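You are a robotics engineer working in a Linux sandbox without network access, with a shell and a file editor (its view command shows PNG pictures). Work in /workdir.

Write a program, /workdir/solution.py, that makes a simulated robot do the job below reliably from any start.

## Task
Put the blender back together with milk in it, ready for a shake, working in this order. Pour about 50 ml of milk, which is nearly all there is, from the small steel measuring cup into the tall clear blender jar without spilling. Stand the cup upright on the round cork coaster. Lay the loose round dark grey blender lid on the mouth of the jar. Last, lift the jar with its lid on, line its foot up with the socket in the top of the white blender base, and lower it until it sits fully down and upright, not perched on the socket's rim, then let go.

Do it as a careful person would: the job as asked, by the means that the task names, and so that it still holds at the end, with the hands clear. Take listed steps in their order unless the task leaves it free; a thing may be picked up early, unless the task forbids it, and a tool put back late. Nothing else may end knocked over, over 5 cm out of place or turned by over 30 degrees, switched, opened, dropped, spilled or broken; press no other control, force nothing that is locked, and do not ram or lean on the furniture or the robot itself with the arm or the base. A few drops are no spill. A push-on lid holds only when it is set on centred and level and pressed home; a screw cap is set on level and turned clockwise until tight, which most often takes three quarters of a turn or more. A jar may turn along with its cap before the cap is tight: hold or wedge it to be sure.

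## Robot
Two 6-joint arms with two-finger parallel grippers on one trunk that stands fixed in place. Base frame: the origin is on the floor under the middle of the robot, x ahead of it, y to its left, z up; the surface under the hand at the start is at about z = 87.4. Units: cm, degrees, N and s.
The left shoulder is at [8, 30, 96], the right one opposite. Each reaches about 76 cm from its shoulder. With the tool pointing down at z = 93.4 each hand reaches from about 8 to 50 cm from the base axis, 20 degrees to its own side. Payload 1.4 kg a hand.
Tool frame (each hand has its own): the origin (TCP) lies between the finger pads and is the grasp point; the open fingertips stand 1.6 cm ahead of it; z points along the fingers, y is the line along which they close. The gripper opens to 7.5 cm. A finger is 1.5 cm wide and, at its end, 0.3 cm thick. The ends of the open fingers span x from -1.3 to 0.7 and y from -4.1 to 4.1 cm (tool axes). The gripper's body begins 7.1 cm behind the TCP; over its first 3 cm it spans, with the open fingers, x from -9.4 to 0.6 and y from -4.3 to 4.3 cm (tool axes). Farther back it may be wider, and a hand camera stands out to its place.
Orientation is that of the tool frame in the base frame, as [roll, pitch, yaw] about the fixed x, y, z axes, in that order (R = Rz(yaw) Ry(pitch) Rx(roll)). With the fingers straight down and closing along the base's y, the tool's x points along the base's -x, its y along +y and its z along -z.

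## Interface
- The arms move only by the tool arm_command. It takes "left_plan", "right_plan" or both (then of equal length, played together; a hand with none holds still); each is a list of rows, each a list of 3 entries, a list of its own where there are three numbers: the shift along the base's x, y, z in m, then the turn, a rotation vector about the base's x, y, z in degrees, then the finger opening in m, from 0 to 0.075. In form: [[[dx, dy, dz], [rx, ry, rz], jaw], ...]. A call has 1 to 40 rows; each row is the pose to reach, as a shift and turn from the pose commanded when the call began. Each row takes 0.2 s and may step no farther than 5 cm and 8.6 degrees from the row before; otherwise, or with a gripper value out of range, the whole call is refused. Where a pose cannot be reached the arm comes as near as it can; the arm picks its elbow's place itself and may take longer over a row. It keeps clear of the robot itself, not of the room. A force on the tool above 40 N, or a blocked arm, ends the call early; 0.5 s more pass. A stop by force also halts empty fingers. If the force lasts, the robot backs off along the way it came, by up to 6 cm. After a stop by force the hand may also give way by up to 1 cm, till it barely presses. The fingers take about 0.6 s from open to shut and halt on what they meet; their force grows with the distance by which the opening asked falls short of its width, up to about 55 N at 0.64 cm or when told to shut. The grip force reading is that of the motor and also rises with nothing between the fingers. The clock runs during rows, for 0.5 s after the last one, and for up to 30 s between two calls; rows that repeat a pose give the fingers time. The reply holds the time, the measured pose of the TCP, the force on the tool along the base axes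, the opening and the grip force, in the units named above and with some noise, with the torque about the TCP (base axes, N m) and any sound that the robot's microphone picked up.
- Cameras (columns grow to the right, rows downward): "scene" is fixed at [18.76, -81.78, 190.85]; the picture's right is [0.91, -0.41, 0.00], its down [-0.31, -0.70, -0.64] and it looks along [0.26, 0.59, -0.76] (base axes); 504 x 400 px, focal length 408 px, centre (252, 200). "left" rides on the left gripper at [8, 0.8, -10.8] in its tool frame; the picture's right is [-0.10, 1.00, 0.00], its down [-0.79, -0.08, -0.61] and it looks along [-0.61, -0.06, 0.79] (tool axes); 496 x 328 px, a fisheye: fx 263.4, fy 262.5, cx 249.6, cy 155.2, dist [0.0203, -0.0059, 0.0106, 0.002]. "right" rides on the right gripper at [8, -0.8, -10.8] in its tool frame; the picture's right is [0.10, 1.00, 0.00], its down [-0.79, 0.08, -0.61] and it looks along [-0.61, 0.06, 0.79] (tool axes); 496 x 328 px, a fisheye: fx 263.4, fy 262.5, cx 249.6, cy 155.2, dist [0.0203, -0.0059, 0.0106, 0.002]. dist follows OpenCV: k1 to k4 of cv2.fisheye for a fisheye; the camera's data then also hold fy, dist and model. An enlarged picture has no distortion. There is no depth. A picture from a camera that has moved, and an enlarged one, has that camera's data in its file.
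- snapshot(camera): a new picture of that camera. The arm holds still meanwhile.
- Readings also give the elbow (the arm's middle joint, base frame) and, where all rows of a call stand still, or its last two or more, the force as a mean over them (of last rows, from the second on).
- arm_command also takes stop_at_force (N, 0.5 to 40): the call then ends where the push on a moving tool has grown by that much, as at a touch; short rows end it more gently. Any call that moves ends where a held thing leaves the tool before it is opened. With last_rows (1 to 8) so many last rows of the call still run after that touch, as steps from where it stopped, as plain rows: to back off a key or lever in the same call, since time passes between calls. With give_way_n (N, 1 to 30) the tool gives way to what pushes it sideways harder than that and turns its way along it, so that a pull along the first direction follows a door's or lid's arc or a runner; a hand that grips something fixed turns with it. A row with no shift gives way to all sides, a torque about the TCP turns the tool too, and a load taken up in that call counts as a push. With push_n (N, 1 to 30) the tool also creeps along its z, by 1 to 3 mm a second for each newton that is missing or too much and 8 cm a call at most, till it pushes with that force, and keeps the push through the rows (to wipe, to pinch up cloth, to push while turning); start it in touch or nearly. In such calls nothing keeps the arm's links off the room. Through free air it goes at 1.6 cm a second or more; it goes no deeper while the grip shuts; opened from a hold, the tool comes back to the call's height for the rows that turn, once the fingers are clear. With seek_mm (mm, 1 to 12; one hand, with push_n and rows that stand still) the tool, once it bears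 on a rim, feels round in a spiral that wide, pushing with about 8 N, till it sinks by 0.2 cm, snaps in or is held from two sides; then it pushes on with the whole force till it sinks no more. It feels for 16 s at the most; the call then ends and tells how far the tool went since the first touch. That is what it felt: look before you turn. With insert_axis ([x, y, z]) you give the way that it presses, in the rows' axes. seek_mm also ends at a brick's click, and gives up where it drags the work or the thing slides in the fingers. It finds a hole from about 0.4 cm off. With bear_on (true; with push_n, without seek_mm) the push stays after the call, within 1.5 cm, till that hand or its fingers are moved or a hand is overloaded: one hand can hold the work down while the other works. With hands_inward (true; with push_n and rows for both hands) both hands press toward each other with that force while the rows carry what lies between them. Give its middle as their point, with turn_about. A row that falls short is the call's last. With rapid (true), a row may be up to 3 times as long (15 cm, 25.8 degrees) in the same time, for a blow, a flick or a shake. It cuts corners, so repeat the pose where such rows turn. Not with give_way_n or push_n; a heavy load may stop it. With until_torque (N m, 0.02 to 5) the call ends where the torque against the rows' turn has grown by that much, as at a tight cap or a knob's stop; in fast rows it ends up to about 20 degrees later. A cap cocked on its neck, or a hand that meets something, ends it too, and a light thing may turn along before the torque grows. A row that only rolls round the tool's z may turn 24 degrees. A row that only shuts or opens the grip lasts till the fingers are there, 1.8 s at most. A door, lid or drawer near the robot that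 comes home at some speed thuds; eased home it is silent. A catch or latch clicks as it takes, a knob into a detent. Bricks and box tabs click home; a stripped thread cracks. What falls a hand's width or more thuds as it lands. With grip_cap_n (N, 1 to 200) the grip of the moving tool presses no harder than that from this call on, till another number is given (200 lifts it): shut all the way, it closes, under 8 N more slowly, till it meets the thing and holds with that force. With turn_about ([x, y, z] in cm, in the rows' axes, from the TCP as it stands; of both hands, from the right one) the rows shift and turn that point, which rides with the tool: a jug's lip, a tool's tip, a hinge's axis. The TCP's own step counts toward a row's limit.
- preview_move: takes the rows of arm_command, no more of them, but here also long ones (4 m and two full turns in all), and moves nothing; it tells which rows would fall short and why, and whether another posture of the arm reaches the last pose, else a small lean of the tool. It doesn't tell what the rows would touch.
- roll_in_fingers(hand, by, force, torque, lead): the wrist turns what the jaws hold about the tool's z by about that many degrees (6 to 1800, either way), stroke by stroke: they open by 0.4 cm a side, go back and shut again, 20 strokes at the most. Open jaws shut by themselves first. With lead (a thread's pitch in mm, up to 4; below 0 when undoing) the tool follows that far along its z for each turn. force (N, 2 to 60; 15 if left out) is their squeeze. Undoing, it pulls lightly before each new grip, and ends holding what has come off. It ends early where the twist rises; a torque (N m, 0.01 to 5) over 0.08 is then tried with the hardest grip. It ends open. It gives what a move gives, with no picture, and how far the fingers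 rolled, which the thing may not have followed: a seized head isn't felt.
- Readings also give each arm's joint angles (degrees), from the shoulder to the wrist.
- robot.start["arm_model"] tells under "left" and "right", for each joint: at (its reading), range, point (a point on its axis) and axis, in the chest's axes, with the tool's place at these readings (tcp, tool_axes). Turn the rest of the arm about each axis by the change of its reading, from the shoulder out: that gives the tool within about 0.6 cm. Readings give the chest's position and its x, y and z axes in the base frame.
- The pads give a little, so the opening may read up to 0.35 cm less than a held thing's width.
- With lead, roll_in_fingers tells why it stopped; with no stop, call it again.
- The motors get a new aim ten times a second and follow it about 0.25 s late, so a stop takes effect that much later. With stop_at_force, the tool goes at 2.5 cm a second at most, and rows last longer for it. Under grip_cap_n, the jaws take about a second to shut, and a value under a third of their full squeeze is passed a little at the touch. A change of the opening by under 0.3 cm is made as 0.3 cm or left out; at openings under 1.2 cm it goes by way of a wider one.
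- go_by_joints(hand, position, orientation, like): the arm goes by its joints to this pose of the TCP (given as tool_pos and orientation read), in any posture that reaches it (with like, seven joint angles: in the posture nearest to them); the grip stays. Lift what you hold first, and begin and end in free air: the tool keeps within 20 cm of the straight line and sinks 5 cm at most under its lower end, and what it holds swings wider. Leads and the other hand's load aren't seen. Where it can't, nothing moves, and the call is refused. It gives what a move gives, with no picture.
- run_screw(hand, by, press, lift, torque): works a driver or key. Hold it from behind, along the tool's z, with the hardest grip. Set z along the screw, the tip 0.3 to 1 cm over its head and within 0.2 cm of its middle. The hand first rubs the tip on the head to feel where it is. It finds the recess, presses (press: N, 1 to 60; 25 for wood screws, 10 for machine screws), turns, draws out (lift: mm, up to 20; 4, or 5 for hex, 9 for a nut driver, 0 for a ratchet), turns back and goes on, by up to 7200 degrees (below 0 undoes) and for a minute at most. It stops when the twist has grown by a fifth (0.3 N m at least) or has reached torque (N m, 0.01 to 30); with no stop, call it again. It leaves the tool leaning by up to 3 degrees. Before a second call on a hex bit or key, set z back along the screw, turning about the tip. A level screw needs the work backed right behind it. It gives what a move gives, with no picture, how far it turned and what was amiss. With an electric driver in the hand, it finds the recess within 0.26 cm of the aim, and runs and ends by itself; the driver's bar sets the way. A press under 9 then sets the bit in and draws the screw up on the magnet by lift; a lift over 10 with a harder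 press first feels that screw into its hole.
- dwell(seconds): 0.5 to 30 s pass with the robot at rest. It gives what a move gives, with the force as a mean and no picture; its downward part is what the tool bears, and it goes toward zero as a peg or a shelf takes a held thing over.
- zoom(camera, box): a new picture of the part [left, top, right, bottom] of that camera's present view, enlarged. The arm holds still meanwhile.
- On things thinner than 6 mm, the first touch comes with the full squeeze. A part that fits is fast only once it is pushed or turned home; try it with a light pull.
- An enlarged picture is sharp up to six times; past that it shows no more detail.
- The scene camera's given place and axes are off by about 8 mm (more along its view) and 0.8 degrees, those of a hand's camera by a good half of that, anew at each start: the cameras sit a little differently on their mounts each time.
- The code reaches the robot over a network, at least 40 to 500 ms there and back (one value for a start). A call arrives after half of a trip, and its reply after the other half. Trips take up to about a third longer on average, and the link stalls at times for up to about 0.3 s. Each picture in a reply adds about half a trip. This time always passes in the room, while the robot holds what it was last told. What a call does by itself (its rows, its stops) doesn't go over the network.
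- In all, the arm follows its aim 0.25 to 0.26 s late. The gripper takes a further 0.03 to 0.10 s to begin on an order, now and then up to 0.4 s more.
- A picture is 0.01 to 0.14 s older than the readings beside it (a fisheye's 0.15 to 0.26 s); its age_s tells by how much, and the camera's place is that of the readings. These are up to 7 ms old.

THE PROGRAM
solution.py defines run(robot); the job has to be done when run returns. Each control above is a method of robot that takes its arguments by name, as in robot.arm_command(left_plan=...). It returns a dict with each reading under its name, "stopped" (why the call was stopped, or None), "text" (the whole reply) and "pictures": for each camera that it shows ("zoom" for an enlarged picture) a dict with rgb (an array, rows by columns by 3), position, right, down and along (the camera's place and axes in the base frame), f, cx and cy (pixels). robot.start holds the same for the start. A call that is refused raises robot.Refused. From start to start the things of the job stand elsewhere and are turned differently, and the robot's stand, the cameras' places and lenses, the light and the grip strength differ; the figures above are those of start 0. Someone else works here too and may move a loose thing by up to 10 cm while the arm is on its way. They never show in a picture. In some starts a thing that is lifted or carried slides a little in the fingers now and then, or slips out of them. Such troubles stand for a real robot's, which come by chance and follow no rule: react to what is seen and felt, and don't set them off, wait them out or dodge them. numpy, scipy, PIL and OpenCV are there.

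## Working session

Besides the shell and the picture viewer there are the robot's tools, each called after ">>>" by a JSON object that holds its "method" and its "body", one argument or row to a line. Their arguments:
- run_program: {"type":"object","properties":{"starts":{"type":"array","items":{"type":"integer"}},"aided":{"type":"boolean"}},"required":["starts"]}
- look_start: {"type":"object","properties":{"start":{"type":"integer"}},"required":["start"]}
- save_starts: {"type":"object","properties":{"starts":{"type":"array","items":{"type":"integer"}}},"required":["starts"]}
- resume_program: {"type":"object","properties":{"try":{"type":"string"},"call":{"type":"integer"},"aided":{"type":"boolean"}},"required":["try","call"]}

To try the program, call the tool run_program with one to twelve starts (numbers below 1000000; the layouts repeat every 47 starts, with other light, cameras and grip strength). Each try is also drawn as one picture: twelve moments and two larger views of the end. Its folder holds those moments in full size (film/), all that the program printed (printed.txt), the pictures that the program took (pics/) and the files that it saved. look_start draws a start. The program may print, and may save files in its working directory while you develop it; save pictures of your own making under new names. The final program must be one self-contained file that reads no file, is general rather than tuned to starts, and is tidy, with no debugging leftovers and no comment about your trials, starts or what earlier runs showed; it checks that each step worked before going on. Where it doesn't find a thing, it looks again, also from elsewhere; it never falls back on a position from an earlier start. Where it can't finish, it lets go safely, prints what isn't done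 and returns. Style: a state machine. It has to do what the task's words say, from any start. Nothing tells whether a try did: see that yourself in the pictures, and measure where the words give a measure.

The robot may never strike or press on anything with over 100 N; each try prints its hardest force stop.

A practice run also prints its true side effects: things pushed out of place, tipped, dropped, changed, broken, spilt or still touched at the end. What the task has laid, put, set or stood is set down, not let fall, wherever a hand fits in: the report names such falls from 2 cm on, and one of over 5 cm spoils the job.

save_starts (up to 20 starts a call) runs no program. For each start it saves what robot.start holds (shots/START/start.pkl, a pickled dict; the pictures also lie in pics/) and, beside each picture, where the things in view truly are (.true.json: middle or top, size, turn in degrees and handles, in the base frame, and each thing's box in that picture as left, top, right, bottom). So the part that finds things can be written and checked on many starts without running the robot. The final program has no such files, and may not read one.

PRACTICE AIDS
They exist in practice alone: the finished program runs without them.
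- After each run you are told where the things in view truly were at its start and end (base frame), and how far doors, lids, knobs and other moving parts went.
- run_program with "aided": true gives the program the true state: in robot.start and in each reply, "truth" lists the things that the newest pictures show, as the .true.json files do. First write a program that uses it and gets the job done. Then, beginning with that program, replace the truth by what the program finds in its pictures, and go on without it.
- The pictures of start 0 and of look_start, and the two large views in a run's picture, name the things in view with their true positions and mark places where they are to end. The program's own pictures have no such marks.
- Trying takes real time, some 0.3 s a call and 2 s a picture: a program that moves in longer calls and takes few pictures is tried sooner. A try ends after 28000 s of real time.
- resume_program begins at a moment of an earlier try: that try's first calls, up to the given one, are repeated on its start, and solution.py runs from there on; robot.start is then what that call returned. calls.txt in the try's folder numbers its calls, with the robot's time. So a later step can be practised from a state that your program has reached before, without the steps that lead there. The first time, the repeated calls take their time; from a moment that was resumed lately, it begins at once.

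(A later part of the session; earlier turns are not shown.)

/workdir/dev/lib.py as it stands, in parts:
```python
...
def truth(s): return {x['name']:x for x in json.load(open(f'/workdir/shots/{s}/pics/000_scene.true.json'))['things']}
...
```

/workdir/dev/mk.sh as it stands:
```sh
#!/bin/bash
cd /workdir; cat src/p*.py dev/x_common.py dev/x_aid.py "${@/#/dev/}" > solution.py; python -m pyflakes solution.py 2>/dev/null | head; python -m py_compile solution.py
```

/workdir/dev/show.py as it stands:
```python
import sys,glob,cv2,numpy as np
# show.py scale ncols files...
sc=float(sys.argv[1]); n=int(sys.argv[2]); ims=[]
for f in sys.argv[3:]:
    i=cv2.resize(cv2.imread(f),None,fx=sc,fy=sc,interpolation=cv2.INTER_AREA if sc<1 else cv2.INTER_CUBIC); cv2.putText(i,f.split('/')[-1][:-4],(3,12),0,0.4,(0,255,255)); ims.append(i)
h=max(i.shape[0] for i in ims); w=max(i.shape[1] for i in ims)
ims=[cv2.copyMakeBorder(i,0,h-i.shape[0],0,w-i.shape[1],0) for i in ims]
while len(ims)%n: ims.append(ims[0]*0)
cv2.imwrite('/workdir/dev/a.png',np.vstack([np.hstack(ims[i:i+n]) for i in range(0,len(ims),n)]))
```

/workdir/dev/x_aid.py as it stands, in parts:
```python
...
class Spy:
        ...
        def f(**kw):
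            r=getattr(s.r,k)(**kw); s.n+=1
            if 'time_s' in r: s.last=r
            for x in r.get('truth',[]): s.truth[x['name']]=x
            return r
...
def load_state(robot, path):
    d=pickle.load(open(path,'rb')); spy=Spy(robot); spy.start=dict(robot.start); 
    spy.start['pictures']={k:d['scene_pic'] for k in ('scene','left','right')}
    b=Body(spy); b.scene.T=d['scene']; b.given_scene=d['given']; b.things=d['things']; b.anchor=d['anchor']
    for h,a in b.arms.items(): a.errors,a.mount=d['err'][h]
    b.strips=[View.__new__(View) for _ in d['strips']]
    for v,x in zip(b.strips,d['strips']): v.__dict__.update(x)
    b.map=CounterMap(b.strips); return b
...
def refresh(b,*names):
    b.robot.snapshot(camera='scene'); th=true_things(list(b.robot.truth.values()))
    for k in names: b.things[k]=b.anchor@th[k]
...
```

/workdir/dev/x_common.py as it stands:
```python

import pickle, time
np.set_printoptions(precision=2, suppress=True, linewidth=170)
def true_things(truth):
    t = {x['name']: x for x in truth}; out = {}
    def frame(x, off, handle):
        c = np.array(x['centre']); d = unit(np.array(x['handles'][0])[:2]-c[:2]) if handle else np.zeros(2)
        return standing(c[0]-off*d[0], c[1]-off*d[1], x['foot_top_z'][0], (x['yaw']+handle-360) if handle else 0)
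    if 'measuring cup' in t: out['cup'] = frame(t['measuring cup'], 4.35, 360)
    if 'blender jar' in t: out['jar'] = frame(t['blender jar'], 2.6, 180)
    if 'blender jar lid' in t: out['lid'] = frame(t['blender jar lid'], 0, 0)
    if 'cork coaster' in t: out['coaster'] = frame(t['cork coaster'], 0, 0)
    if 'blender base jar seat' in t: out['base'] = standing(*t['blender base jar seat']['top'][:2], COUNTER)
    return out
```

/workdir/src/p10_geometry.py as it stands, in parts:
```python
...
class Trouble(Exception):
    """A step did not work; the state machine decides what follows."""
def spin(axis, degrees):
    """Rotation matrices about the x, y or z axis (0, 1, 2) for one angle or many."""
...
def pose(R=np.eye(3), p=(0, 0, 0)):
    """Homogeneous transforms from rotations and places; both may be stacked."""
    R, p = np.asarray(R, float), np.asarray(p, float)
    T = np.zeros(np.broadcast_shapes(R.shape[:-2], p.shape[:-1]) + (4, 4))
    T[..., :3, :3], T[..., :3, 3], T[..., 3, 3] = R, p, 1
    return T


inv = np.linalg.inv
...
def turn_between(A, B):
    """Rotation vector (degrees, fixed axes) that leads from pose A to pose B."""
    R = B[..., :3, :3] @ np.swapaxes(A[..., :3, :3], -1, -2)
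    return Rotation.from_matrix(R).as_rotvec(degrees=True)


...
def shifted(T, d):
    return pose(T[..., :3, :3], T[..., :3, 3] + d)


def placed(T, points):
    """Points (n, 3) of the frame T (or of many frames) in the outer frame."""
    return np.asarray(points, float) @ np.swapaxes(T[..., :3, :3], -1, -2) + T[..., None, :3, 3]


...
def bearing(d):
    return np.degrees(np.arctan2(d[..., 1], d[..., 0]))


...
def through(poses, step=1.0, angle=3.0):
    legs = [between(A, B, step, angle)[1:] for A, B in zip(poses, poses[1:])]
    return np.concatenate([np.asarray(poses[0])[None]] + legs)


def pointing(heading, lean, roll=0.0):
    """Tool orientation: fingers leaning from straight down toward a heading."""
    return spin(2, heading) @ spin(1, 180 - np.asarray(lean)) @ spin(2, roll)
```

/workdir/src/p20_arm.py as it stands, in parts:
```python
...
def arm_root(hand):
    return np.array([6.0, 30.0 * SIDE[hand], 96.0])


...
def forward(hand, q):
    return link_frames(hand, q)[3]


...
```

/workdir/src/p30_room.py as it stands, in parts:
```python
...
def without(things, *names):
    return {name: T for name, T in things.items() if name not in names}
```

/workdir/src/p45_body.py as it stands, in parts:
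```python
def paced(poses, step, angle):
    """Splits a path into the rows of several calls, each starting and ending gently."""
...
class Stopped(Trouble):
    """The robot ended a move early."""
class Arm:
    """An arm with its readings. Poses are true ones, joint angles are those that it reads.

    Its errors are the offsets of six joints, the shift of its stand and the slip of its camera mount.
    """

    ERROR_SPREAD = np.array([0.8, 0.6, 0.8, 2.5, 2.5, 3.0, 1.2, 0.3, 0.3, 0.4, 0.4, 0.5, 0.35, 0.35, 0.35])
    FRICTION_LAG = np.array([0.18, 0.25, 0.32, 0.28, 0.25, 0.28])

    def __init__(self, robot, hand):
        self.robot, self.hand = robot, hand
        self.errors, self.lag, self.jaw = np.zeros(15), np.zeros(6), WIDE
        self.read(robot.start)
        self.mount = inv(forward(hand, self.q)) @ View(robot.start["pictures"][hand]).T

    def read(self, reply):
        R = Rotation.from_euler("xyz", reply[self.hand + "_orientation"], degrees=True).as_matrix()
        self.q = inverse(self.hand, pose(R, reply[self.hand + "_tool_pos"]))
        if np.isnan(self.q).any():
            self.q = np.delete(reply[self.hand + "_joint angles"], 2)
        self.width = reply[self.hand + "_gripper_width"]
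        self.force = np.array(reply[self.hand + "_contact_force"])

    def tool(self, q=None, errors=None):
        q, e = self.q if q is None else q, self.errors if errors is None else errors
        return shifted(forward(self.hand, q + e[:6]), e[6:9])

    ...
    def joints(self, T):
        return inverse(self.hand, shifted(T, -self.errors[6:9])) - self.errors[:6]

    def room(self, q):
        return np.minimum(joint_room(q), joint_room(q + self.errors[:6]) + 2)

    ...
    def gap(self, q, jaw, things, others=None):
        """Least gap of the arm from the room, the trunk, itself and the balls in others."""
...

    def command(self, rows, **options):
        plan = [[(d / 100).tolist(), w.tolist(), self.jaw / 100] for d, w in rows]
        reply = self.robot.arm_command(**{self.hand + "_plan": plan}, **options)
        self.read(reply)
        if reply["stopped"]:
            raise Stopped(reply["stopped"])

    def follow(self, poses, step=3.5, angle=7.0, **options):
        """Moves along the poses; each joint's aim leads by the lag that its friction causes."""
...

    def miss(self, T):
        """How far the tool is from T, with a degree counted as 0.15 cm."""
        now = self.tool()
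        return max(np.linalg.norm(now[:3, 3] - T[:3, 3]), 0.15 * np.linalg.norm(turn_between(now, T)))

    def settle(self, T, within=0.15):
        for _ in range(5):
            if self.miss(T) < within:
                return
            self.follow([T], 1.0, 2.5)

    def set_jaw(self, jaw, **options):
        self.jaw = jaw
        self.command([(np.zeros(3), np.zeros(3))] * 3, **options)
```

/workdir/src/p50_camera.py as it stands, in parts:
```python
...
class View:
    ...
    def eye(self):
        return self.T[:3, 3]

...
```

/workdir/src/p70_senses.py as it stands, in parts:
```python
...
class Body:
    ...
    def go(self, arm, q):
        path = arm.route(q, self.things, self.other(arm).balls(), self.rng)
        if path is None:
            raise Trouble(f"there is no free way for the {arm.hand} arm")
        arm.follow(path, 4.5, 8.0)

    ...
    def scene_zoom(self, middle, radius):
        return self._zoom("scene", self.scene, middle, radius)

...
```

```bash
cd /workdir/dev; cat > e5.py <<'E'
def safe(f,*a,**k):
    try: f(*a,**k)
    except Stopped as e: print('STOP',str(e)[:90])
def jar(b,tag,a,T):
    b.robot.snapshot(camera='scene'); x=b.robot.truth['blender jar']; print(tag,'tilt',x['tilt'],'c',x['centre'],'yaw',x['yaw'],'rise',a.tool()[:3,3]-T[:3,3],turn_between(T,a.tool()),'F',a.force,'M',b.robot.last['right_ft_torque'],'w',a.width)
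def run(robot):
    b=load_state(robot,'/workdir/runs/009_start14/state.pkl'); a=b.arms['right']
    for R,p in ((pointing(180,85),[8.2,0,7.9]),(pointing(180,85),[8.6,0,13]),(pointing(225,85),[10,-1,12]),(pointing(180,75),[8.8,0,19])):
        J=b.things['jar']
        G=pose(R,p); T=J@G; P=T@pose(p=(0,0,-6))
        print('--',p,a.joints(T),a.joints(P),a.gap(a.joints(T),5,without(b.things,'jar')),a.gap(a.joints(T),5,b.things))
        if a.room(a.joints(P))<2: continue
        a.set_jaw(5.0); b.go(a,a.joints(P)); a.settle(P); a.follow([T],1.5); a.settle(T)
        a.set_jaw(0); jar(b,'gripped',a,T)
        safe(a.follow,[shifted(T,[0,0,7])],1.0); jar(b,'lifted',a,T)
        safe(a.follow,[shifted(T,[0,0,7])],1.0); b.robot.dwell(seconds=3); jar(b,'later',a,T)
        b.scene_zoom(J[:3,3]+[0,0,15],20); b.robot.snapshot(camera='right')
        safe(a.follow,[shifted(T,[0,0,4])],1.0); jar(b,'down',a,T)
        safe(a.follow,[T],0.8); safe(a.settle,T,0.3); a.set_jaw(5.0); a.follow([P],1.5); refresh(b,'jar')
E
./mk.sh e5.py
```

```text
(no output)
```

>>> {"method": "resume_program", "body": {
  "try": "009_start14",
  "call": 39,
  "aided": true
}}

```text
start 14: the program ran to its end; ended at 248 s after 97 calls; force stops 0; side effects: none; picture: runs/011_start14/film.png
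truly, at the start (base frame, cm): measuring cup middle [43.6, -30.4, 94.0], turned -170.0 degrees; blender jar middle [46.6, -16.4, 102.4], turned 6.0 degrees; cork coaster middle [41.8, 16.7, 91.6], turned -102.0 degrees; blender jar lid middle [50.0, -50.0, 93.5], turned -180.0 degrees; blender base jar seat top [76.5, -26.5, 104.9], turned -80.0 degrees; knotted salt sachet middle [47.5, 38.5, 95.5], turned 180.0 degrees; crumpled freezer bag middle [57.0, 54.0, 93.1], turned 180.0 degrees; small cutting board middle [56.0, 58.5, 91.6], turned -180.0 degrees; coffee carafe middle [46.1, -86.3, 104.2], turned 138.0 degrees; coffee maker brew button middle [41.0, -80.0, 118.6], slid to -0.0 (shut 0.0, open 0.3); corner cupboard door middle [25.3, -69.9, 48.7], turned to 0.0 degrees (shut 0.0, open 100.0); pot cupboard right door middle [39.9, 27.1, 48.7], turned to 0.0 degrees (shut 0.0, open 100.0)
truly, at the end (base frame, cm): measuring cup middle [43.6, -30.4, 94.0], turned -170.0 degrees; blender jar middle [46.2, -14.6, 102.4], turned 8.0 degrees; cork coaster middle [41.8, 16.7, 91.6], turned -102.0 degrees; blender jar lid middle [50.0, -50.0, 93.5], turned -180.0 degrees; blender base jar seat top [76.5, -26.5, 104.9], turned -80.0 degrees; knotted salt sachet middle [47.5, 38.5, 95.5], turned 180.0 degrees; blender base dial middle [66.7, -28.2, 98.4], turned to 0.0 degrees (shut 0.0, open 140.0); broccoli floret middle [71.1, -2.9, 102.2], turned 12.0 degrees; broccoli floret middle [70.0, 0.7, 98.8], turned 165.0 degrees; broccoli floret middle [71.2, 1.6, 103.2], turned -129.0 degrees; broccoli floret middle [74.1, -5.6, 103.7], turned 105.0 degrees; broccoli floret middle [68.3, 5.1, 101.3], turned -31.0 degrees; broccoli floret middle [68.2, 8.7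, 105.2], turned -104.0 degrees; crumpled freezer bag middle [57.0, 54.0, 93.1], turned 180.0 degrees; small cutting board middle [56.0, 58.5, 91.6], turned -180.0 degrees
truly, parts that move: coffee maker brew button slides from 0 (shut) to 3 (open) mm: -0 at the start, -0 to -0 on the way, -0 at the end; corner cupboard door turns from 0 (shut) to 100 (open) degrees: 0 at the start, 0 to 0 on the way, 0 at the end; pot cupboard right door turns from 0 (shut) to 100 (open) degrees: 0 at the start, 0 to 0 on the way, 0 at the end; blender base dial turns from 0 (shut) to 140 (open) degrees: 0 at the start, 0 to 0 on the way, 0 at the end; breakfast top drawer slides from 0 (shut) to 400 (open) mm: 0 at the start, 0 to 0 on the way, 0 at the end; kettle switch turns from 0 (shut) to 14 (open) degrees: 0 at the start, 0 to 0 on the way, 0 at the end
9] M [-0.01, 0.12, 0.01] w 1.75
lifted tilt 10 c [45.9, -16.6, 103.5] yaw 7.0 rise [-0.97 -0.46  2.32] [-4.41  8.03  0.5 ] F [ 0.9  1.  -7.9] M [0.05, 0.16, -0.02] w 1.75
later tilt 35 c [47.8, -16.1, 104.7] yaw 5.0 rise [0.28 0.27 6.25] [-1.52  1.33  0.32] F [-1.4 -0.7 -6.8] M [-0.03, 0.31, 0.01] w 1.75
down tilt 36 c [47.9, -16.7, 104.7] yaw 5.0 rise [ 0.36 -0.17  6.3 ] [ 1.7  -3.27 -1.07] F [0.1 0.5 0.6] M [-0.14, 0.31, 0.05] w 1.75
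-- [8.6, 0, 13] [ 30.95 -27.3  150.42 -29.08 113.16   3.84] [ 39.96 -44.78 155.49 -16.17 122.12   4.86] 7.728517359866681 0.8650553554669059
gripped tilt 0 c [46.5, -16.1, 102.4] yaw 7.0 rise [ 0.05  0.1  -0.13] [0.14 0.13 0.53] F [-2.7 -1.2  0.3] M [0.14, -0.18, -0.03] w 1.44
lifted tilt 11 c [45.3, -16.6, 103.5] yaw 7.0 rise [-0.78 -0.2   2.2 ] [-4.95  8.78  0.53] F [-0.8 -1.6 -7.6] M [0.12, 0.2, 0.01] w 1.44
later tilt 3 c [46.7, -16.2, 108.0] yaw 6.0 rise [0.38 0.03 5.91] [-1.67  1.81 -0.37] F [-0.3  0.3 -6. ] M [-0.03, 0.48, 0.07] w 1.44
down tilt 2 c [46.4, -16.1, 105.9] yaw 7.0 rise [0.04 0.18 3.85] [-0.1   0.83  0.04] F [ 3.2  1.6 -2.7] M [-0.13, 0.5, 0.01] w 1.44
-- [10, -1, 12] [  1.86 -21.97 149.34 -31.13  39.43  -4.29] [-11.84 -32.77 152.33 -19.97  25.9   -8.28] 3.9878545256706897 0.34959428373931745
gripped tilt 2 c [46.7, -16.4, 102.6] yaw 6.0 rise [ 0.2  -0.13  0.46] [-0.42 -1.49 -0.23] F [-2.1  0.1 -0.6] M [-0.28, -0.04, -0.05] w 1.61
lifted tilt 13 c [45.2, -16.4, 103.8] yaw 6.0 rise [-0.83 -0.11  3.33] [ 0.43  9.52 -0.56] F [ 0.5  0.3 -7.6] M [-0.09, 0.11, -0.01] w 1.61
later tilt 9 c [46.1, -16.1, 106.5] yaw 6.0 rise [-0.11  0.13  5.49] [0.71 4.56 0.06] F [-2.2  0.2 -6.3] M [0.0, 0.53, -0.05] w 1.61
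down tilt 5 c [46.3, -16.1, 105.7] yaw 6.0 rise [-0.01 -0.04  4.16] [ 0.13  0.38 -0.  ] F [ 0.6  1.1 -2.2] M [-0.04, 0.61, 0.0] w 1.61
-- [8.8, 0, 19] [ 29.7  -27.84 127.45   5.08 110.21   7.59] [ 37.22 -39.37 128.34  16.73 117.42   9.97] 14.110016190162165 0.5005599780807193
gripped tilt 0 c [46.4, -15.9, 102.4] yaw 9.0 rise [ 0.03 -0.14  0.01] [ 0.22 -0.09 -0.5 ] F [1.1 0.6 0.4] M [-0.01, -0.15, 0.0] w 1.75
lifted tilt 12 c [43.7, -16.6, 103.6] yaw 9.0 rise [-0.99 -0.16  2.41] [-4.33  8.43  0.86] F [-1.1 -2.4 -8.6] M [0.08, 0.16, 0.0] w 1.71
later tilt 13 c [44.6, -15.9, 107.1] yaw 8.0 rise [0.43 0.   5.95] [-1.44  1.49 -0.08] F [ -2.    0.7 -11.4] M [-0.05, 0.29, 0.02] w 1.71
down tilt 13 c [44.1, -15.9, 105.1] yaw 8.0 rise [-0.05  0.16  3.98] [-0.6   0.51  0.01] F [3.9 0.8 0.2] M [-0.15, 0.37, 0.08] w 1.71
```

```bash
cd /workdir/dev; R=$(ls -d ../runs/* | tail -1); cat $R/printed.txt; python show.py 0.8 4 $(ls $R/pics/*zoom.png | tail -4) $(ls $R/pics/*right.png | tail -4)
```

```text
-- [8.2, 0, 7.9] [ 30.57 -17.7  158.39 -46.62 113.77   3.9 ] [ 39.52 -37.52 165.5  -33.4  122.68   4.93] 4.2785536155104165 0.8719755981330127
gripped tilt 0 c [46.6, -16.5, 102.4] yaw 7.0 rise [ 0.05 -0.02  0.08] [ 0.06 -0.32 -0.17] F [-1.1  0.8  0.9] M [-0.01, 0.12, 0.01] w 1.75
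lifted tilt 10 c [45.9, -16.6, 103.5] yaw 7.0 rise [-0.97 -0.46  2.32] [-4.41  8.03  0.5 ] F [ 0.9  1.  -7.9] M [0.05, 0.16, -0.02] w 1.75
later tilt 35 c [47.8, -16.1, 104.7] yaw 5.0 rise [0.28 0.27 6.25] [-1.52  1.33  0.32] F [-1.4 -0.7 -6.8] M [-0.03, 0.31, 0.01] w 1.75
down tilt 36 c [47.9, -16.7, 104.7] yaw 5.0 rise [ 0.36 -0.17  6.3 ] [ 1.7  -3.27 -1.07] F [0.1 0.5 0.6] M [-0.14, 0.31, 0.05] w 1.75
-- [8.6, 0, 13] [ 30.95 -27.3  150.42 -29.08 113.16   3.84] [ 39.96 -44.78 155.49 -16.17 122.12   4.86] 7.728517359866681 0.8650553554669059
gripped tilt 0 c [46.5, -16.1, 102.4] yaw 7.0 rise [ 0.05  0.1  -0.13] [0.14 0.13 0.53] F [-2.7 -1.2  0.3] M [0.14, -0.18, -0.03] w 1.44
lifted tilt 11 c [45.3, -16.6, 103.5] yaw 7.0 rise [-0.78 -0.2   2.2 ] [-4.95  8.78  0.53] F [-0.8 -1.6 -7.6] M [0.12, 0.2, 0.01] w 1.44
later tilt 3 c [46.7, -16.2, 108.0] yaw 6.0 rise [0.38 0.03 5.91] [-1.67  1.81 -0.37] F [-0.3  0.3 -6. ] M [-0.03, 0.48, 0.07] w 1.44
down tilt 2 c [46.4, -16.1, 105.9] yaw 7.0 rise [0.04 0.18 3.85] [-0.1   0.83  0.04] F [ 3.2  1.6 -2.7] M [-0.13, 0.5, 0.01] w 1.44
-- [10, -1, 12] [  1.86 -21.97 149.34 -31.13  39.43  -4.29] [-11.84 -32.77 152.33 -19.97  25.9   -8.28] 3.9878545256706897 0.34959428373931745
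gripped tilt 2 c [46.7, -16.4, 102.6] yaw 6.0 rise [ 0.2  -0.13  0.46] [-0.42 -1.49 -0.23] F [-2.1  0.1 -0.6] M [-0.28, -0.04, -0.05] w 1.61
lifted tilt 13 c [45.2, -16.4, 103.8] yaw 6.0 rise [-0.83 -0.11  3.33] [ 0.43  9.52 -0.56] F [ 0.5  0.3 -7.6] M [-0.09, 0.11, -0.01] w 1.61
later tilt 9 c [46.1, -16.1, 106.5] yaw 6.0 rise [-0.11  0.13  5.49] [0.71 4.56 0.06] F [-2.2  0.2 -6.3] M [0.0, 0.53, -0.05] w 1.61
down tilt 5 c [46.3, -16.1, 105.7] yaw 6.0 rise [-0.01 -0.04  4.16] [ 0.13  0.38 -0.  ] F [ 0.6  1.1 -2.2] M [-0.04, 0.61, 0.0] w 1.61
-- [8.8, 0, 19] [ 29.7  -27.84 127.45   5.08 110.21   7.59] [ 37.22 -39.37 128.34  16.73 117.42   9.97] 14.110016190162165 0.5005599780807193
gripped tilt 0 c [46.4, -15.9, 102.4] yaw 9.0 rise [ 0.03 -0.14  0.01] [ 0.22 -0.09 -0.5 ] F [1.1 0.6 0.4] M [-0.01, -0.15, 0.0] w 1.75
lifted tilt 12 c [43.7, -16.6, 103.6] yaw 9.0 rise [-0.99 -0.16  2.41] [-4.33  8.43  0.86] F [-1.1 -2.4 -8.6] M [0.08, 0.16, 0.0] w 1.71
later tilt 13 c [44.6, -15.9, 107.1] yaw 8.0 rise [0.43 0.   5.95] [-1.44  1.49 -0.08] F [ -2.    0.7 -11.4] M [-0.05, 0.29, 0.02] w 1.71
down tilt 13 c [44.1, -15.9, 105.1] yaw 8.0 rise [-0.05  0.16  3.98] [-0.6   0.51  0.01] F [3.9 0.8 0.2] M [-0.15, 0.37, 0.08] w 1.71
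```

View /workdir/dev/a.png

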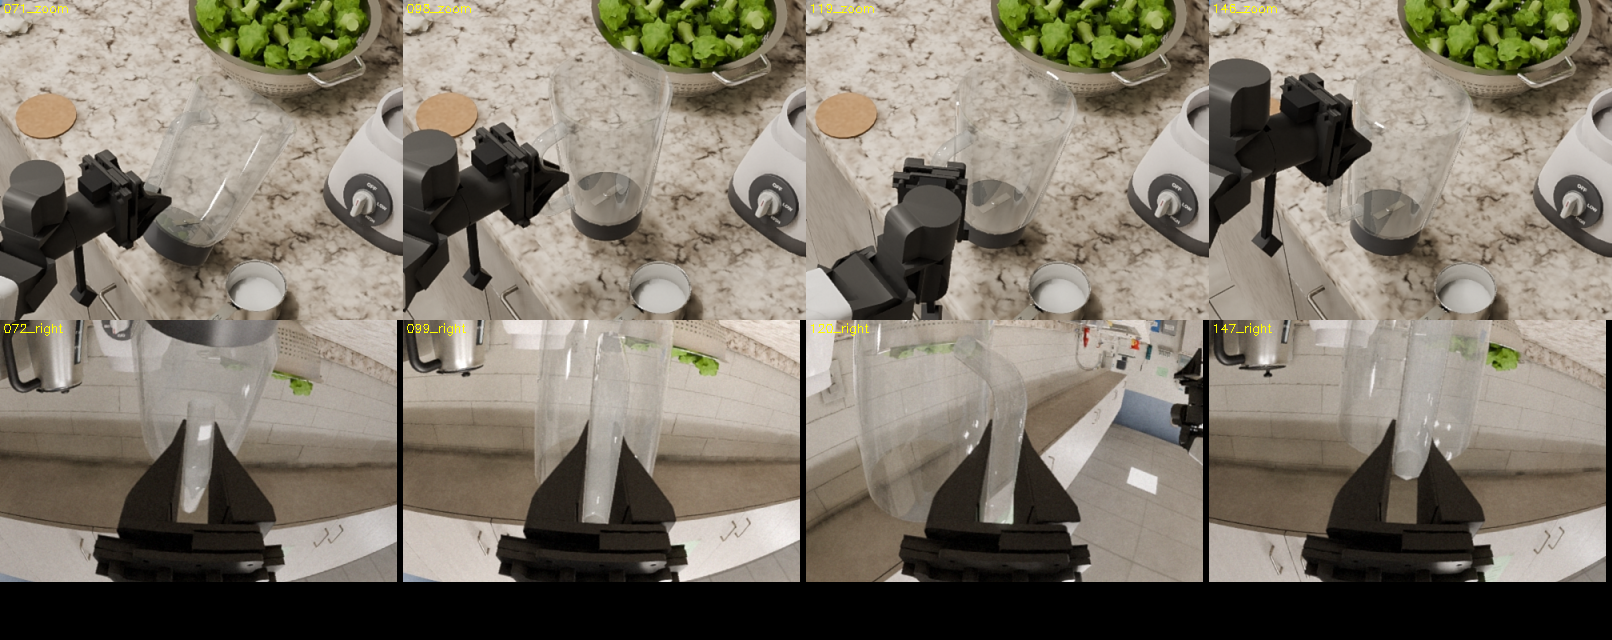

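```bash
cd /workdir/src; python - <<'E'
s=open('p45_body.py').read()
s=s.replace('''    FRICTION_LAG = np.array([0.18, 0.25, 0.32, 0.28, 0.25, 0.28])
''','''    FRICTION_LAG = np.array([0.18, 0.25, 0.32, 0.28, 0.25, 0.28])
    STIFFNESS = np.array([80.0, 80, 80, 10, 10, 10])
''')
s=s.replace('''        self.read(robot.start)
''','''        self.load = np.zeros(4)
        self.read(robot.start)
''')
a=s.index('    def command(self'); b=s.index('    def miss(self')
s=s[:a]+'''    def sag(self, q):
        """Degrees by which each joint gives under the load (its centre times its weight, and its weight)."""
        moment = forward(self.hand, q + np.eye(7, 6, -1))[:, 2] @ self.load / 100
        return np.degrees(np.degrees(moment[1:] - moment[0]) / self.STIFFNESS)

    def command(self, begin, aims, **options):
        """Plays joint aims, given as changes from those at the beginning."""
        begin = forward(self.hand, begin)
        rows = through([begin] + list(forward(self.hand, aims)), 4.9, 8.5)[1:]
        plan = [[((T[:3, 3] - begin[:3, 3]) / 100).tolist(), turn_between(begin, T).tolist(), self.jaw / 100]
                for T in rows]
        reply = self.robot.arm_command(**{self.hand + "_plan": plan}, **options)
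        self.read(reply)
        if reply["stopped"]:
            raise Stopped(reply["stopped"])

    def follow(self, poses, step=3.5, angle=7.0, **options):
        """Moves along the poses; each joint's aim leads by what friction and the load take away."""
        for part in paced(through([self.tool()] + list(poses)), step, angle):
            wanted = self.joints(part)
            if np.isnan(wanted).any():
                raise Trouble("a pose on the way is out of reach")
            begin, aims = self.q + self.lag + self.sag(self.q), []
            for before, q in zip(np.vstack([self.q, wanted]), wanted):
                self.lag = np.clip(self.lag + 4 * (q - before), -self.FRICTION_LAG, self.FRICTION_LAG)
                aims.append(q + self.lag + self.sag(q))
            self.command(begin, aims, **options)

    def bear(self, weight, centre=(0, 0, 0)):
        """Takes up or gives up a load without moving."""
        begin = self.q + self.sag(self.q)
        self.load = weight * np.r_[centre, 1.0]
        self.command(begin, np.linspace(begin, self.q + self.sag(self.q), 3 + int(self.q.size * (weight > 2)))[1:])

'''+s[b:]
s=s.replace("self.command([(np.zeros(3), np.zeros(3))] * 3, **options)","self.command(self.q, [self.q] * 3, **options)")
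s=s.replace("3 + int(self.q.size * (weight > 2)))[1:])","7)[1:])")
open('p45_body.py','w').write(s)
E
cd ../dev; cat >> x_aid.py <<'E'
def safe(f,*a,**k):
    try: f(*a,**k)
    except Stopped as e: print('STOP',str(e)[:110])
NAMES={'jar':'blender jar','cup':'measuring cup','lid':'blender jar lid'}
def rep(b,name,tag,a,T):
    b.robot.snapshot(camera='scene'); x=b.robot.truth[NAMES[name]]; print(tag,'tilt',x['tilt'],x['centre'],x['yaw'],'d',a.tool()[:3,3]-T[:3,3],turn_between(T,a.tool()),'F',a.force,'w',a.width)
E
cat > e6.py <<'E'
def run(robot):
    b=load_state(robot,'/workdir/runs/009_start14/state.pkl'); a=b.arms['right']
    for lean,depth,back in ((35,1.0,0),(50,0.8,0.8),(62,0.5,1.2)):
        J=b.things['jar']; h=bearing(J[:3,3]-arm_root('right'))
        T=pose(pointing(h,lean),J[:3,3]+spin(2,h)@[back,7.0,22-depth]); P=T@pose(p=(0,0,-3))+0; P=shifted(P,[0,0,1.5])
        print('--',lean,a.joints(T),a.joints(P),a.gap(a.joints(T),3,b.things))
        if a.room(a.joints(P))<-8: continue
        a.set_jaw(3.0); b.go(a,a.joints(P)); a.settle(P); a.follow([T],1.5); a.settle(T); G=inv(J)@T
        a.set_jaw(0); rep(b,'jar','gripped',a,T)
        safe(a.bear,4.4,placed(inv(G),[[0,0,9]])[0]); rep(b,'jar','bear',a,T)
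        U=shifted(T,[0,0,2]); safe(a.follow,[U],1.0); rep(b,'jar','lifted',a,U)
        b.scene_zoom(J[:3,3]+[0,0,15],20); b.robot.snapshot(camera='right')
        U=shifted(J,[0,0,2])@pose(spin(2,-30))@G; safe(a.follow,[U],1.5,4); rep(b,'jar','turned',a,U)
        U=shifted(T,[0,0,2]); safe(a.follow,[U],1.5,4); safe(a.follow,[T],0.8); rep(b,'jar','down',a,T); safe(a.bear,0); a.set_jaw(3.0); rep(b,'jar','free',a,T); a.follow([P],1.5); refresh(b,'jar')
    J=b.things['jar']; G=pose(pointing(180,92),[8.5,0,12.5]); T=J@G; P=T@pose(p=(0,0,-6))
    a.set_jaw(5.0); b.go(a,a.joints(P)); a.settle(P); a.follow([T],1.5); a.settle(T); a.set_jaw(0); rep(b,'jar','gripped',a,T)
    safe(a.bear,4.4,placed(inv(G),[[0,0,9]])[0]); rep(b,'jar','bear',a,T)
    U=shifted(T,[0,0,19]); safe(a.follow,[U],2.0); rep(b,'jar','lifted',a,U)
    S=b.things['base']@pose(spin(2,183),(0,0,18)); U=S@G; print(a.joints(U)); safe(a.follow,[U],2.0,4); rep(b,'jar','over',a,U); safe(a.settle,U); rep(b,'jar','settled',a,U)
    b.scene_zoom(S[:3,3],10); b.scene_zoom(S[:3,3]+[0,0,10],22)
E
./mk.sh e6.py
```

```text
(no output)
```

>>> {"method": "resume_program", "body": {
  "try": "009_start14",
  "call": 39,
  "aided": true
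}}

```text
start 14: the program crashed; ended at 116 s after 14 calls; force stops 0; side effects: blender jar is still touched; picture: runs/012_start14/film.png
truly, at the start (base frame, cm): measuring cup middle [43.6, -30.4, 94.0], turned -170.0 degrees; blender jar middle [46.6, -16.4, 102.4], turned 6.0 degrees; cork coaster middle [41.8, 16.7, 91.6], turned -102.0 degrees; blender jar lid middle [50.0, -50.0, 93.5], turned -180.0 degrees; blender base jar seat top [76.5, -26.5, 104.9], turned -80.0 degrees; knotted salt sachet middle [47.5, 38.5, 95.5], turned 180.0 degrees; crumpled freezer bag middle [57.0, 54.0, 93.1], turned 180.0 degrees; small cutting board middle [56.0, 58.5, 91.6], turned -180.0 degrees; coffee carafe middle [46.1, -86.3, 104.2], turned 138.0 degrees; coffee maker brew button middle [41.0, -80.0, 118.6], slid to -0.0 (shut 0.0, open 0.3); corner cupboard door middle [25.3, -69.9, 48.7], turned to 0.0 degrees (shut 0.0, open 100.0); pot cupboard right door middle [39.9, 27.1, 48.7], turned to 0.0 degrees (shut 0.0, open 100.0)
truly, at the end (base frame, cm): measuring cup middle [43.6, -30.4, 94.0], turned -170.0 degrees; blender jar middle [46.4, -15.1, 102.9], turned 12.0 degrees; cork coaster middle [41.8, 16.7, 91.6], turned -102.0 degrees; blender jar lid middle [50.0, -50.0, 93.5], turned -180.0 degrees; blender base jar seat top [76.5, -26.5, 104.9], turned -80.0 degrees; broccoli floret middle [71.1, -2.9, 102.2], turned 12.0 degrees; broccoli floret middle [71.2, 1.6, 103.2], turned -129.0 degrees; broccoli floret middle [68.2, 8.7, 105.2], turned -104.0 degrees; broccoli floret middle [68.3, 5.1, 101.3], turned -31.0 degrees; broccoli floret middle [70.0, 0.7, 98.8], turned 165.0 degrees; broccoli floret middle [74.1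, -5.6, 103.7], turned 105.0 degrees; broccoli floret middle [72.5, 6.4, 103.8], turned 90.0 degrees; blender base dial middle [66.7, -28.2, 98.4], turned to 0.0 degrees (shut 0.0, open 140.0); broccoli floret middle [75.2, 1.5, 103.5], turned -165.0 degrees; broccoli floret middle [70.2, 10.8, 100.8], turned -107.0 degrees; broccoli floret middle [70.7, 7.2, 97.1], turned 115.0 degrees
truly, parts that move: coffee maker brew button slides from 0 (shut) to 3 (open) mm: -0 at the start, -0 to -0 on the way, -0 at the end; corner cupboard door turns from 0 (shut) to 100 (open) degrees: 0 at the start, 0 to 0 on the way, 0 at the end; pot cupboard right door turns from 0 (shut) to 100 (open) degrees: 0 at the start, 0 to 0 on the way, 0 at the end; blender base dial turns from 0 (shut) to 140 (open) degrees: 0 at the start, 0 to 0 on the way, 0 at the end
-- 35 [27.44 32.58 30.23 81.16 94.57  9.84] [27.89   nan   nan   nan 94.83 10.22] 0.9514031299690585
-- 50 [28.31 11.97 68.96 48.14 97.18  8.65] [29.05 10.75 61.68 56.71 97.73  9.13] 0.7219682859516999
gripped tilt 1 [47.6, -16.5, 102.5] 12.0 d [ 0.2  -0.27  0.26] [-0.79 -0.83 -0.43] F [-0.8 -0.1  3.3] w 0.7
bear tilt 1 [47.6, -16.5, 102.5] 12.0 d [ 0.3  -0.54  0.48] [-1.47 -1.33 -0.33] F [3.5 2.9 3.8] w 0.66
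lifted tilt 6 [46.4, -15.1, 102.9] 12.0 d [-0.39  0.38 -0.74] [0.61 1.28 0.15] F [ -8.9  -5.3 -14. ] w 0.66
Traceback (most recent call last):
  File "solution.py", line 854, in run
    U=shifted(J,[0,0,2])@pose(spin(2,-30))@G; safe(a.follow,[U],1.5,4); rep(b,'jar','turned',a,U)
                                              ~~~~^^^^^^^^^^^^^^^^^^^^
  File "solution.py", line 837, in safe
    try: f(*a,**k)
         ~^^^^^^^^
  File "solution.py", line 474, in follow
    raise Trouble("a pose on the way is out of reach")
<run_path>.Trouble: a pose on the way is out of reach
```

```bash
cd /workdir/dev; R=$(ls -d ../runs/* | tail -1); head -c -1900 $R/printed.txt; python show.py 0.7 5 $(ls $R/pics/*zoom.png | tail -5) $(ls $R/pics/*right.png | tail -3)
```

```text
(no output)
```

View /workdir/dev/a.png

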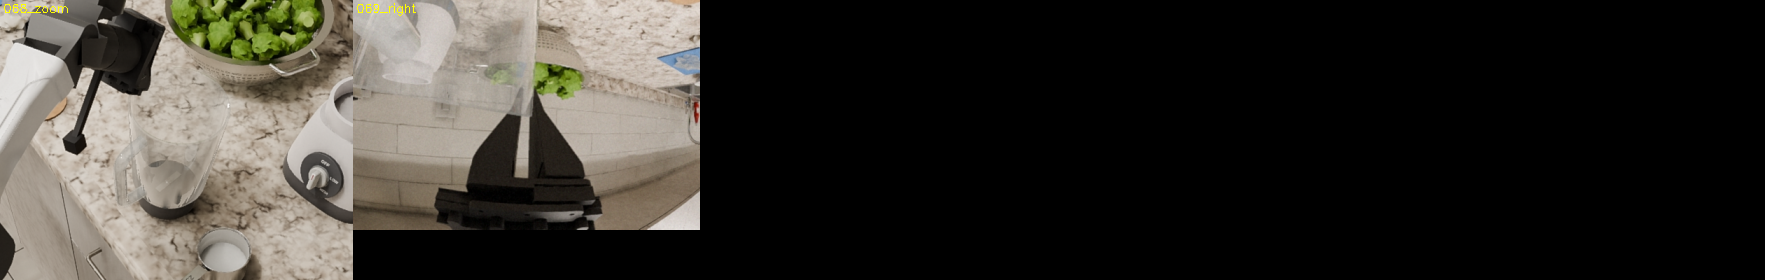

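```bash
cd /workdir/dev; cat > e6.py <<'E'
def grip(beta,lean,z,depth=2.6): return pose(pointing(180+beta,lean),[np.interp(z,[9,17.8],[10.7,11.5]),0,z])@pose(p=(0,0,depth))
def run(robot):
    b=load_state(robot,'/workdir/runs/009_start14/state.pkl'); a=b.arms['right']
    for beta,lean,z in ((85,75,15),(60,75,15)):
        J=b.things['jar']; G=grip(beta,lean,z); T=J@G; P=T@pose(p=(0,0,-6.5))
        print('--',beta,a.joints(T),a.joints(P),a.gap(a.joints(T),4,b.things))
        if a.room(a.joints(P))<-8: continue
        a.set_jaw(4.0); b.go(a,a.joints(P)); a.settle(P); a.follow([T],1.5); a.settle(T)
        a.set_jaw(0); rep(b,'jar','gripped',a,T)
        safe(a.bear,4.4,placed(inv(G),[[0,0,9]])[0]); rep(b,'jar','bear',a,T)
        U=shifted(T,[0,0,2]); safe(a.follow,[U],1.0); rep(b,'jar','lifted',a,U)
        U=shifted(J,[0,0,2])@pose(spin(2,-30))@G; safe(a.follow,[U],1.5,4); rep(b,'jar','turned',a,U)
        U=shifted(T,[0,0,2]); safe(a.follow,[U],1.5,4); safe(a.follow,[T],0.8); rep(b,'jar','down',a,T); safe(a.bear,0); a.set_jaw(4.0); rep(b,'jar','free',a,T); a.follow([P],1.5); refresh(b,'jar')
    J=b.things['jar']; G=grip(0,92,12.5); T=J@G; P=T@pose(p=(0,0,-6))
    a.set_jaw(5.0); b.go(a,a.joints(P)); a.settle(P); a.follow([T],1.5); a.settle(T); a.set_jaw(0); rep(b,'jar','gripped',a,T)
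    safe(a.bear,4.4,placed(inv(G),[[0,0,9]])[0]); rep(b,'jar','bear',a,T)
    U=shifted(T,[0,0,19]); safe(a.follow,[U],2.0); rep(b,'jar','lifted',a,U)
    S=b.things['base']@pose(spin(2,183),(0,0,18)); U=S@G; print(a.joints(U)); safe(a.follow,[U],2.0,4); rep(b,'jar','over',a,U); safe(a.settle,U); rep(b,'jar','settled',a,U)
    b.scene_zoom(S[:3,3],10); b.scene_zoom(S[:3,3]+[0,0,10],22)
E
./mk.sh e6.py
```

```text
(no output)
```

>>> {"method": "resume_program", "body": {
  "try": "009_start14",
  "call": 39,
  "aided": true
}}

```text
start 14: the program ran to its end; ended at 162 s after 39 calls; force stops 0; side effects: blender jar is still touched; picture: runs/013_start14/film.png
truly, at the start (base frame, cm): measuring cup middle [43.6, -30.4, 94.0], turned -170.0 degrees; blender jar middle [46.6, -16.4, 102.4], turned 6.0 degrees; cork coaster middle [41.8, 16.7, 91.6], turned -102.0 degrees; blender jar lid middle [50.0, -50.0, 93.5], turned -180.0 degrees; blender base jar seat top [76.5, -26.5, 104.9], turned -80.0 degrees; knotted salt sachet middle [47.5, 38.5, 95.5], turned 180.0 degrees; crumpled freezer bag middle [57.0, 54.0, 93.1], turned 180.0 degrees; small cutting board middle [56.0, 58.5, 91.6], turned -180.0 degrees; coffee carafe middle [46.1, -86.3, 104.2], turned 138.0 degrees; coffee maker brew button middle [41.0, -80.0, 118.6], slid to -0.0 (shut 0.0, open 0.3); corner cupboard door middle [25.3, -69.9, 48.7], turned to 0.0 degrees (shut 0.0, open 100.0); pot cupboard right door middle [39.9, 27.1, 48.7], turned to 0.0 degrees (shut 0.0, open 100.0)
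truly, at the end (base frame, cm): measuring cup middle [43.6, -30.4, 94.0], turned -170.0 degrees; blender jar middle [73.8, -26.7, 118.9], turned 4.0 degrees; cork coaster middle [41.8, 16.7, 91.6], turned -102.0 degrees; blender jar lid middle [50.0, -50.0, 93.5], turned -180.0 degrees; blender base jar seat top [76.5, -26.5, 104.9], turned -80.0 degrees; blender base dial middle [66.7, -28.2, 98.4], turned to 0.0 degrees (shut 0.0, open 140.0); kettle lid middle [78.8, -46.8, 112.9], turned to -0.0 degrees (shut 0.0, open 82.0); blender base middle [76.5, -26.5, 99.6], turned -80.0 degrees; broccoli floret middle [74.1, -5.6, 103.7], turned 105.0 degrees; kettle switch middle [69.4, -41.0, 95.2], turned to 0.0 degrees (shut 0.0, open 14.0); kettle middle [76.3, -48.2, 102.8], turned -150.0 degrees; broccoli floret middle [77.4, -5.4, 100.5], turned -75.0 degrees; blender base plug middle [97.8, -18.3, 112.1], turned -90.0 degrees; broccoli floret middle [81.7, -4.8, 101.1], turned -158.0 degrees; knotted salt sachet middle [47.5, 38.5, 95.5], turned 180.0 degrees; broccoli floret middle [71.2, 1.6, 103.2], turned -129.0 degrees
truly, parts that move: coffee maker brew button slides from 0 (shut) to 3 (open) mm: -0 at the start, -0 to -0 on the way, -0 at the end; corner cupboard door turns from 0 (shut) to 100 (open) degrees: 0 at the start, 0 to 0 on the way, 0 at the end; pot cupboard right door turns from 0 (shut) to 100 (open) degrees: 0 at the start, 0 to 0 on the way, 0 at the end; blender base dial turns from 0 (shut) to 140 (open) degrees: 0 at the start, 0 to 0 on the way, 0 at the end; kettle switch turns from 0 (shut) to 14 (open) degrees: 0 at the start, 0 to 0 on the way, 0 at the end; breakfast top drawer slides from 0 (shut) to 400 (open) mm: 0 at the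 start, 0 to 0 on the way, 0 at the end; kettle lid turns from 0 (shut) to 82 (open) degrees: -0 at the start, -0 to -0 on the way, -0 at the end
-- 85 [ -0.38  10.72  93.31  77.86  13.85 -91.88] [ -11.55   21.76   78.75  116.     17.99 -127.99] -0.450717645076959
-- 60 [  1.96 -15.15 126.27   8.47  28.96 -25.92] [-11.41 -16.89 119.48  35.79  18.62 -46.53] 0.08255258742529015
gripped tilt 4 [46.8, -15.5, 102.7] 11.0 d [0.02 0.04 0.01] [ 0.02 -0.05 -0.1 ] F [-0.9 -1.   0.1] w 1.93
bear tilt 4 [46.8, -15.5, 102.7] 11.0 d [0.07 0.07 0.14] [-0.08 -0.77  0.09] F [-0.2 -1.5 -1.7] w 1.93
lifted tilt 6 [46.1, -15.2, 103.0] 13.0 d [-0.3  -0.05 -0.91] [-0.17  1.92 -0.1 ] F [ 0.4  0.6 -7.4] w 1.89
turned tilt 10 [47.1, -13.6, 103.3] -12.0 d [-0.13 -0.05 -0.29] [-1.6   0.77  0.17] F [-2.8 -2.2 -6.2] w 1.78
down tilt 7 [46.6, -14.4, 103.0] 19.0 d [0.32 0.23 0.98] [ 0.41 -2.49  0.64] F [ 2.4 -1.1 -2.4] w 1.78
free tilt 0 [46.4, -14.8, 102.4] 6.0 d [0.35 0.14 0.78] [ 0.61 -1.84  0.14] F [0.1 0.1 0.4] w 3.99
gripped tilt 0 [46.4, -14.8, 102.4] 7.0 d [ 0.1  -0.01  0.08] [ 0.49 -0.41 -0.23] F [-3.3 -0.7 -0.8] w 1.44
bear tilt 0 [46.5, -14.8, 102.4] 7.0 d [ 0.15 -0.03  0.31] [ 0.75 -0.72 -0.03] F [ 0.6  2.1 -8. ] w 1.44
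lifted tilt 3 [46.1, -14.6, 119.8] 7.0 d [-0.07  0.14 -1.07] [-0.97  1.53  0.18] F [-1.7 -0.6 -8.7] w 1.44
[ 2.03 24.34 66.49 -4.28 88.33  1.59]
over tilt 2 [73.7, -26.7, 119.8] 4.0 d [-0.18 -0.13  0.06] [ 0.62  0.33 -0.03] F [-12.6  -0.4 -13.5] w 1.44
STOP stopped in row 1 (right hand): the arm was blocked; the commanded pose is now the measured one
settled tilt 3 [73.8, -26.7, 118.9] 4.0 d [-0.05 -0.02 -0.96] [ 0.15  2.   -0.11] F [-0.2  0.  -0.2] w 1.44
```

```bash
cd /workdir/dev; R=$(ls -d ../runs/* | tail -1); head -c -1900 $R/printed.txt; python show.py 1 2 $(ls $R/pics/*zoom.png | tail -2)
```

```text
(no output)
```

View /workdir/dev/a.png

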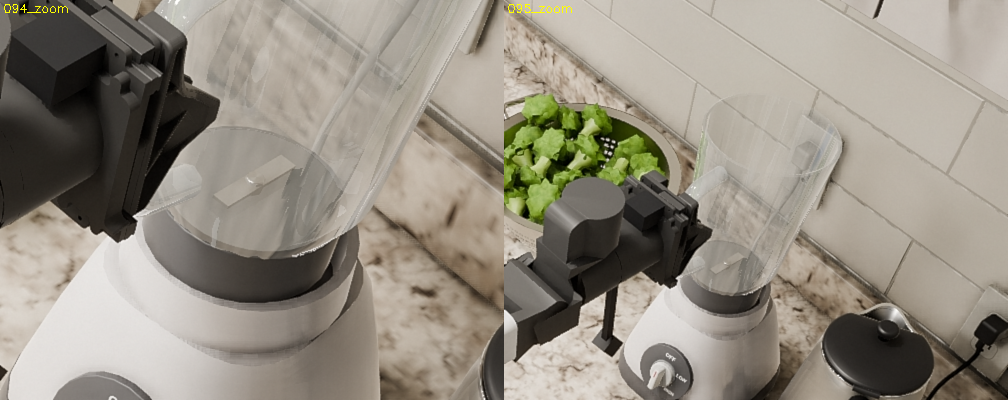

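```bash
cd /workdir/dev; tail -12 ../runs/013_start14/calls.txt | tr '\n' ';'; echo; tail -8 ../runs/010_start14/calls.txt | tr '\n' ';'; cat > e7.py <<'E'
def grip(beta,lean,z,depth=2.6): return pose(pointing(180+beta,lean),[np.interp(z,[9,17.8],[10.7,11.5]),0,z])@pose(p=(0,0,depth))
def run(robot):
    b=load_state(robot,'/workdir/runs/009_start14/state.pkl'); a=b.arms['right']
    J=b.things['jar']; G=grip(0,92,12.5); T=J@G; P=T@pose(p=(0,0,-6))
    a.set_jaw(5.0); b.go(a,a.joints(P)); a.settle(P); a.follow([T],1.5); a.settle(T); a.set_jaw(0)
    safe(a.bear,5.2,placed(inv(G),[[0,0,9]])[0])
    U=shifted(T,[0,0,12]); safe(a.follow,[U],2.0); rep(b,'jar','lifted',a,U)
    def raw(tag,rows,**k):
        t=b.robot.last['time_s']; p=a.tool()
        r=b.robot.arm_command(right_plan=[[[x/100 for x in d],[0,0,0],0] for d in rows],**k); a.read(r)
        print(tag,'dt %.1f'%(r['time_s']-t),r['stopped'],a.tool()[:3,3]-p[:3,3],turn_between(p,a.tool()),a.force)
        if r['stopped']:
            print(r['text'][:300]); a.follow([shifted(a.tool(),[0,0,3])]); a.follow([U]); print('back',a.tool()[:3,3]-U[:3,3])
    for k in range(2):
        raw('5mm 3rows',[[0,0,.17],[0,0,.33],[0,0,.5]])
        raw('-5mm 1row',[[0,0,-.5]])
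        raw('2mm 1row',[[0,0,.2]])
        raw('1mm 6rows',[[0,.1*i/6,0] for i in range(1,7)])
        raw('still 1',[[0,0,0]])
        raw('still 5',[[0,0,0]]*5)
        if k==0: U=shifted(U,[14,-12,3]); safe(a.follow,[U],2.0); rep(b,'jar','far',a,U)
E
./mk.sh e7.py
```

```text
67 145.2 s snapshot;68 147.4 s arm_command;69 147.6 s snapshot;70 151.6 s arm_command;71 152.0 s snapshot;72 157.5 s arm_command;73 157.8 s snapshot;74 159.0 s arm_command;75 160.5 s arm_command;76 160.8 s snapshot;77 161.2 s zoom;78 161.7 s zoom;
76 146.2 s snapshot;77 148.0 s arm_command;78 148.3 s snapshot;79 150.6 s arm_command;80 150.9 s snapshot;81 152.8 s arm_command;82 154.4 s arm_command;83 156.2 s arm_command;
```

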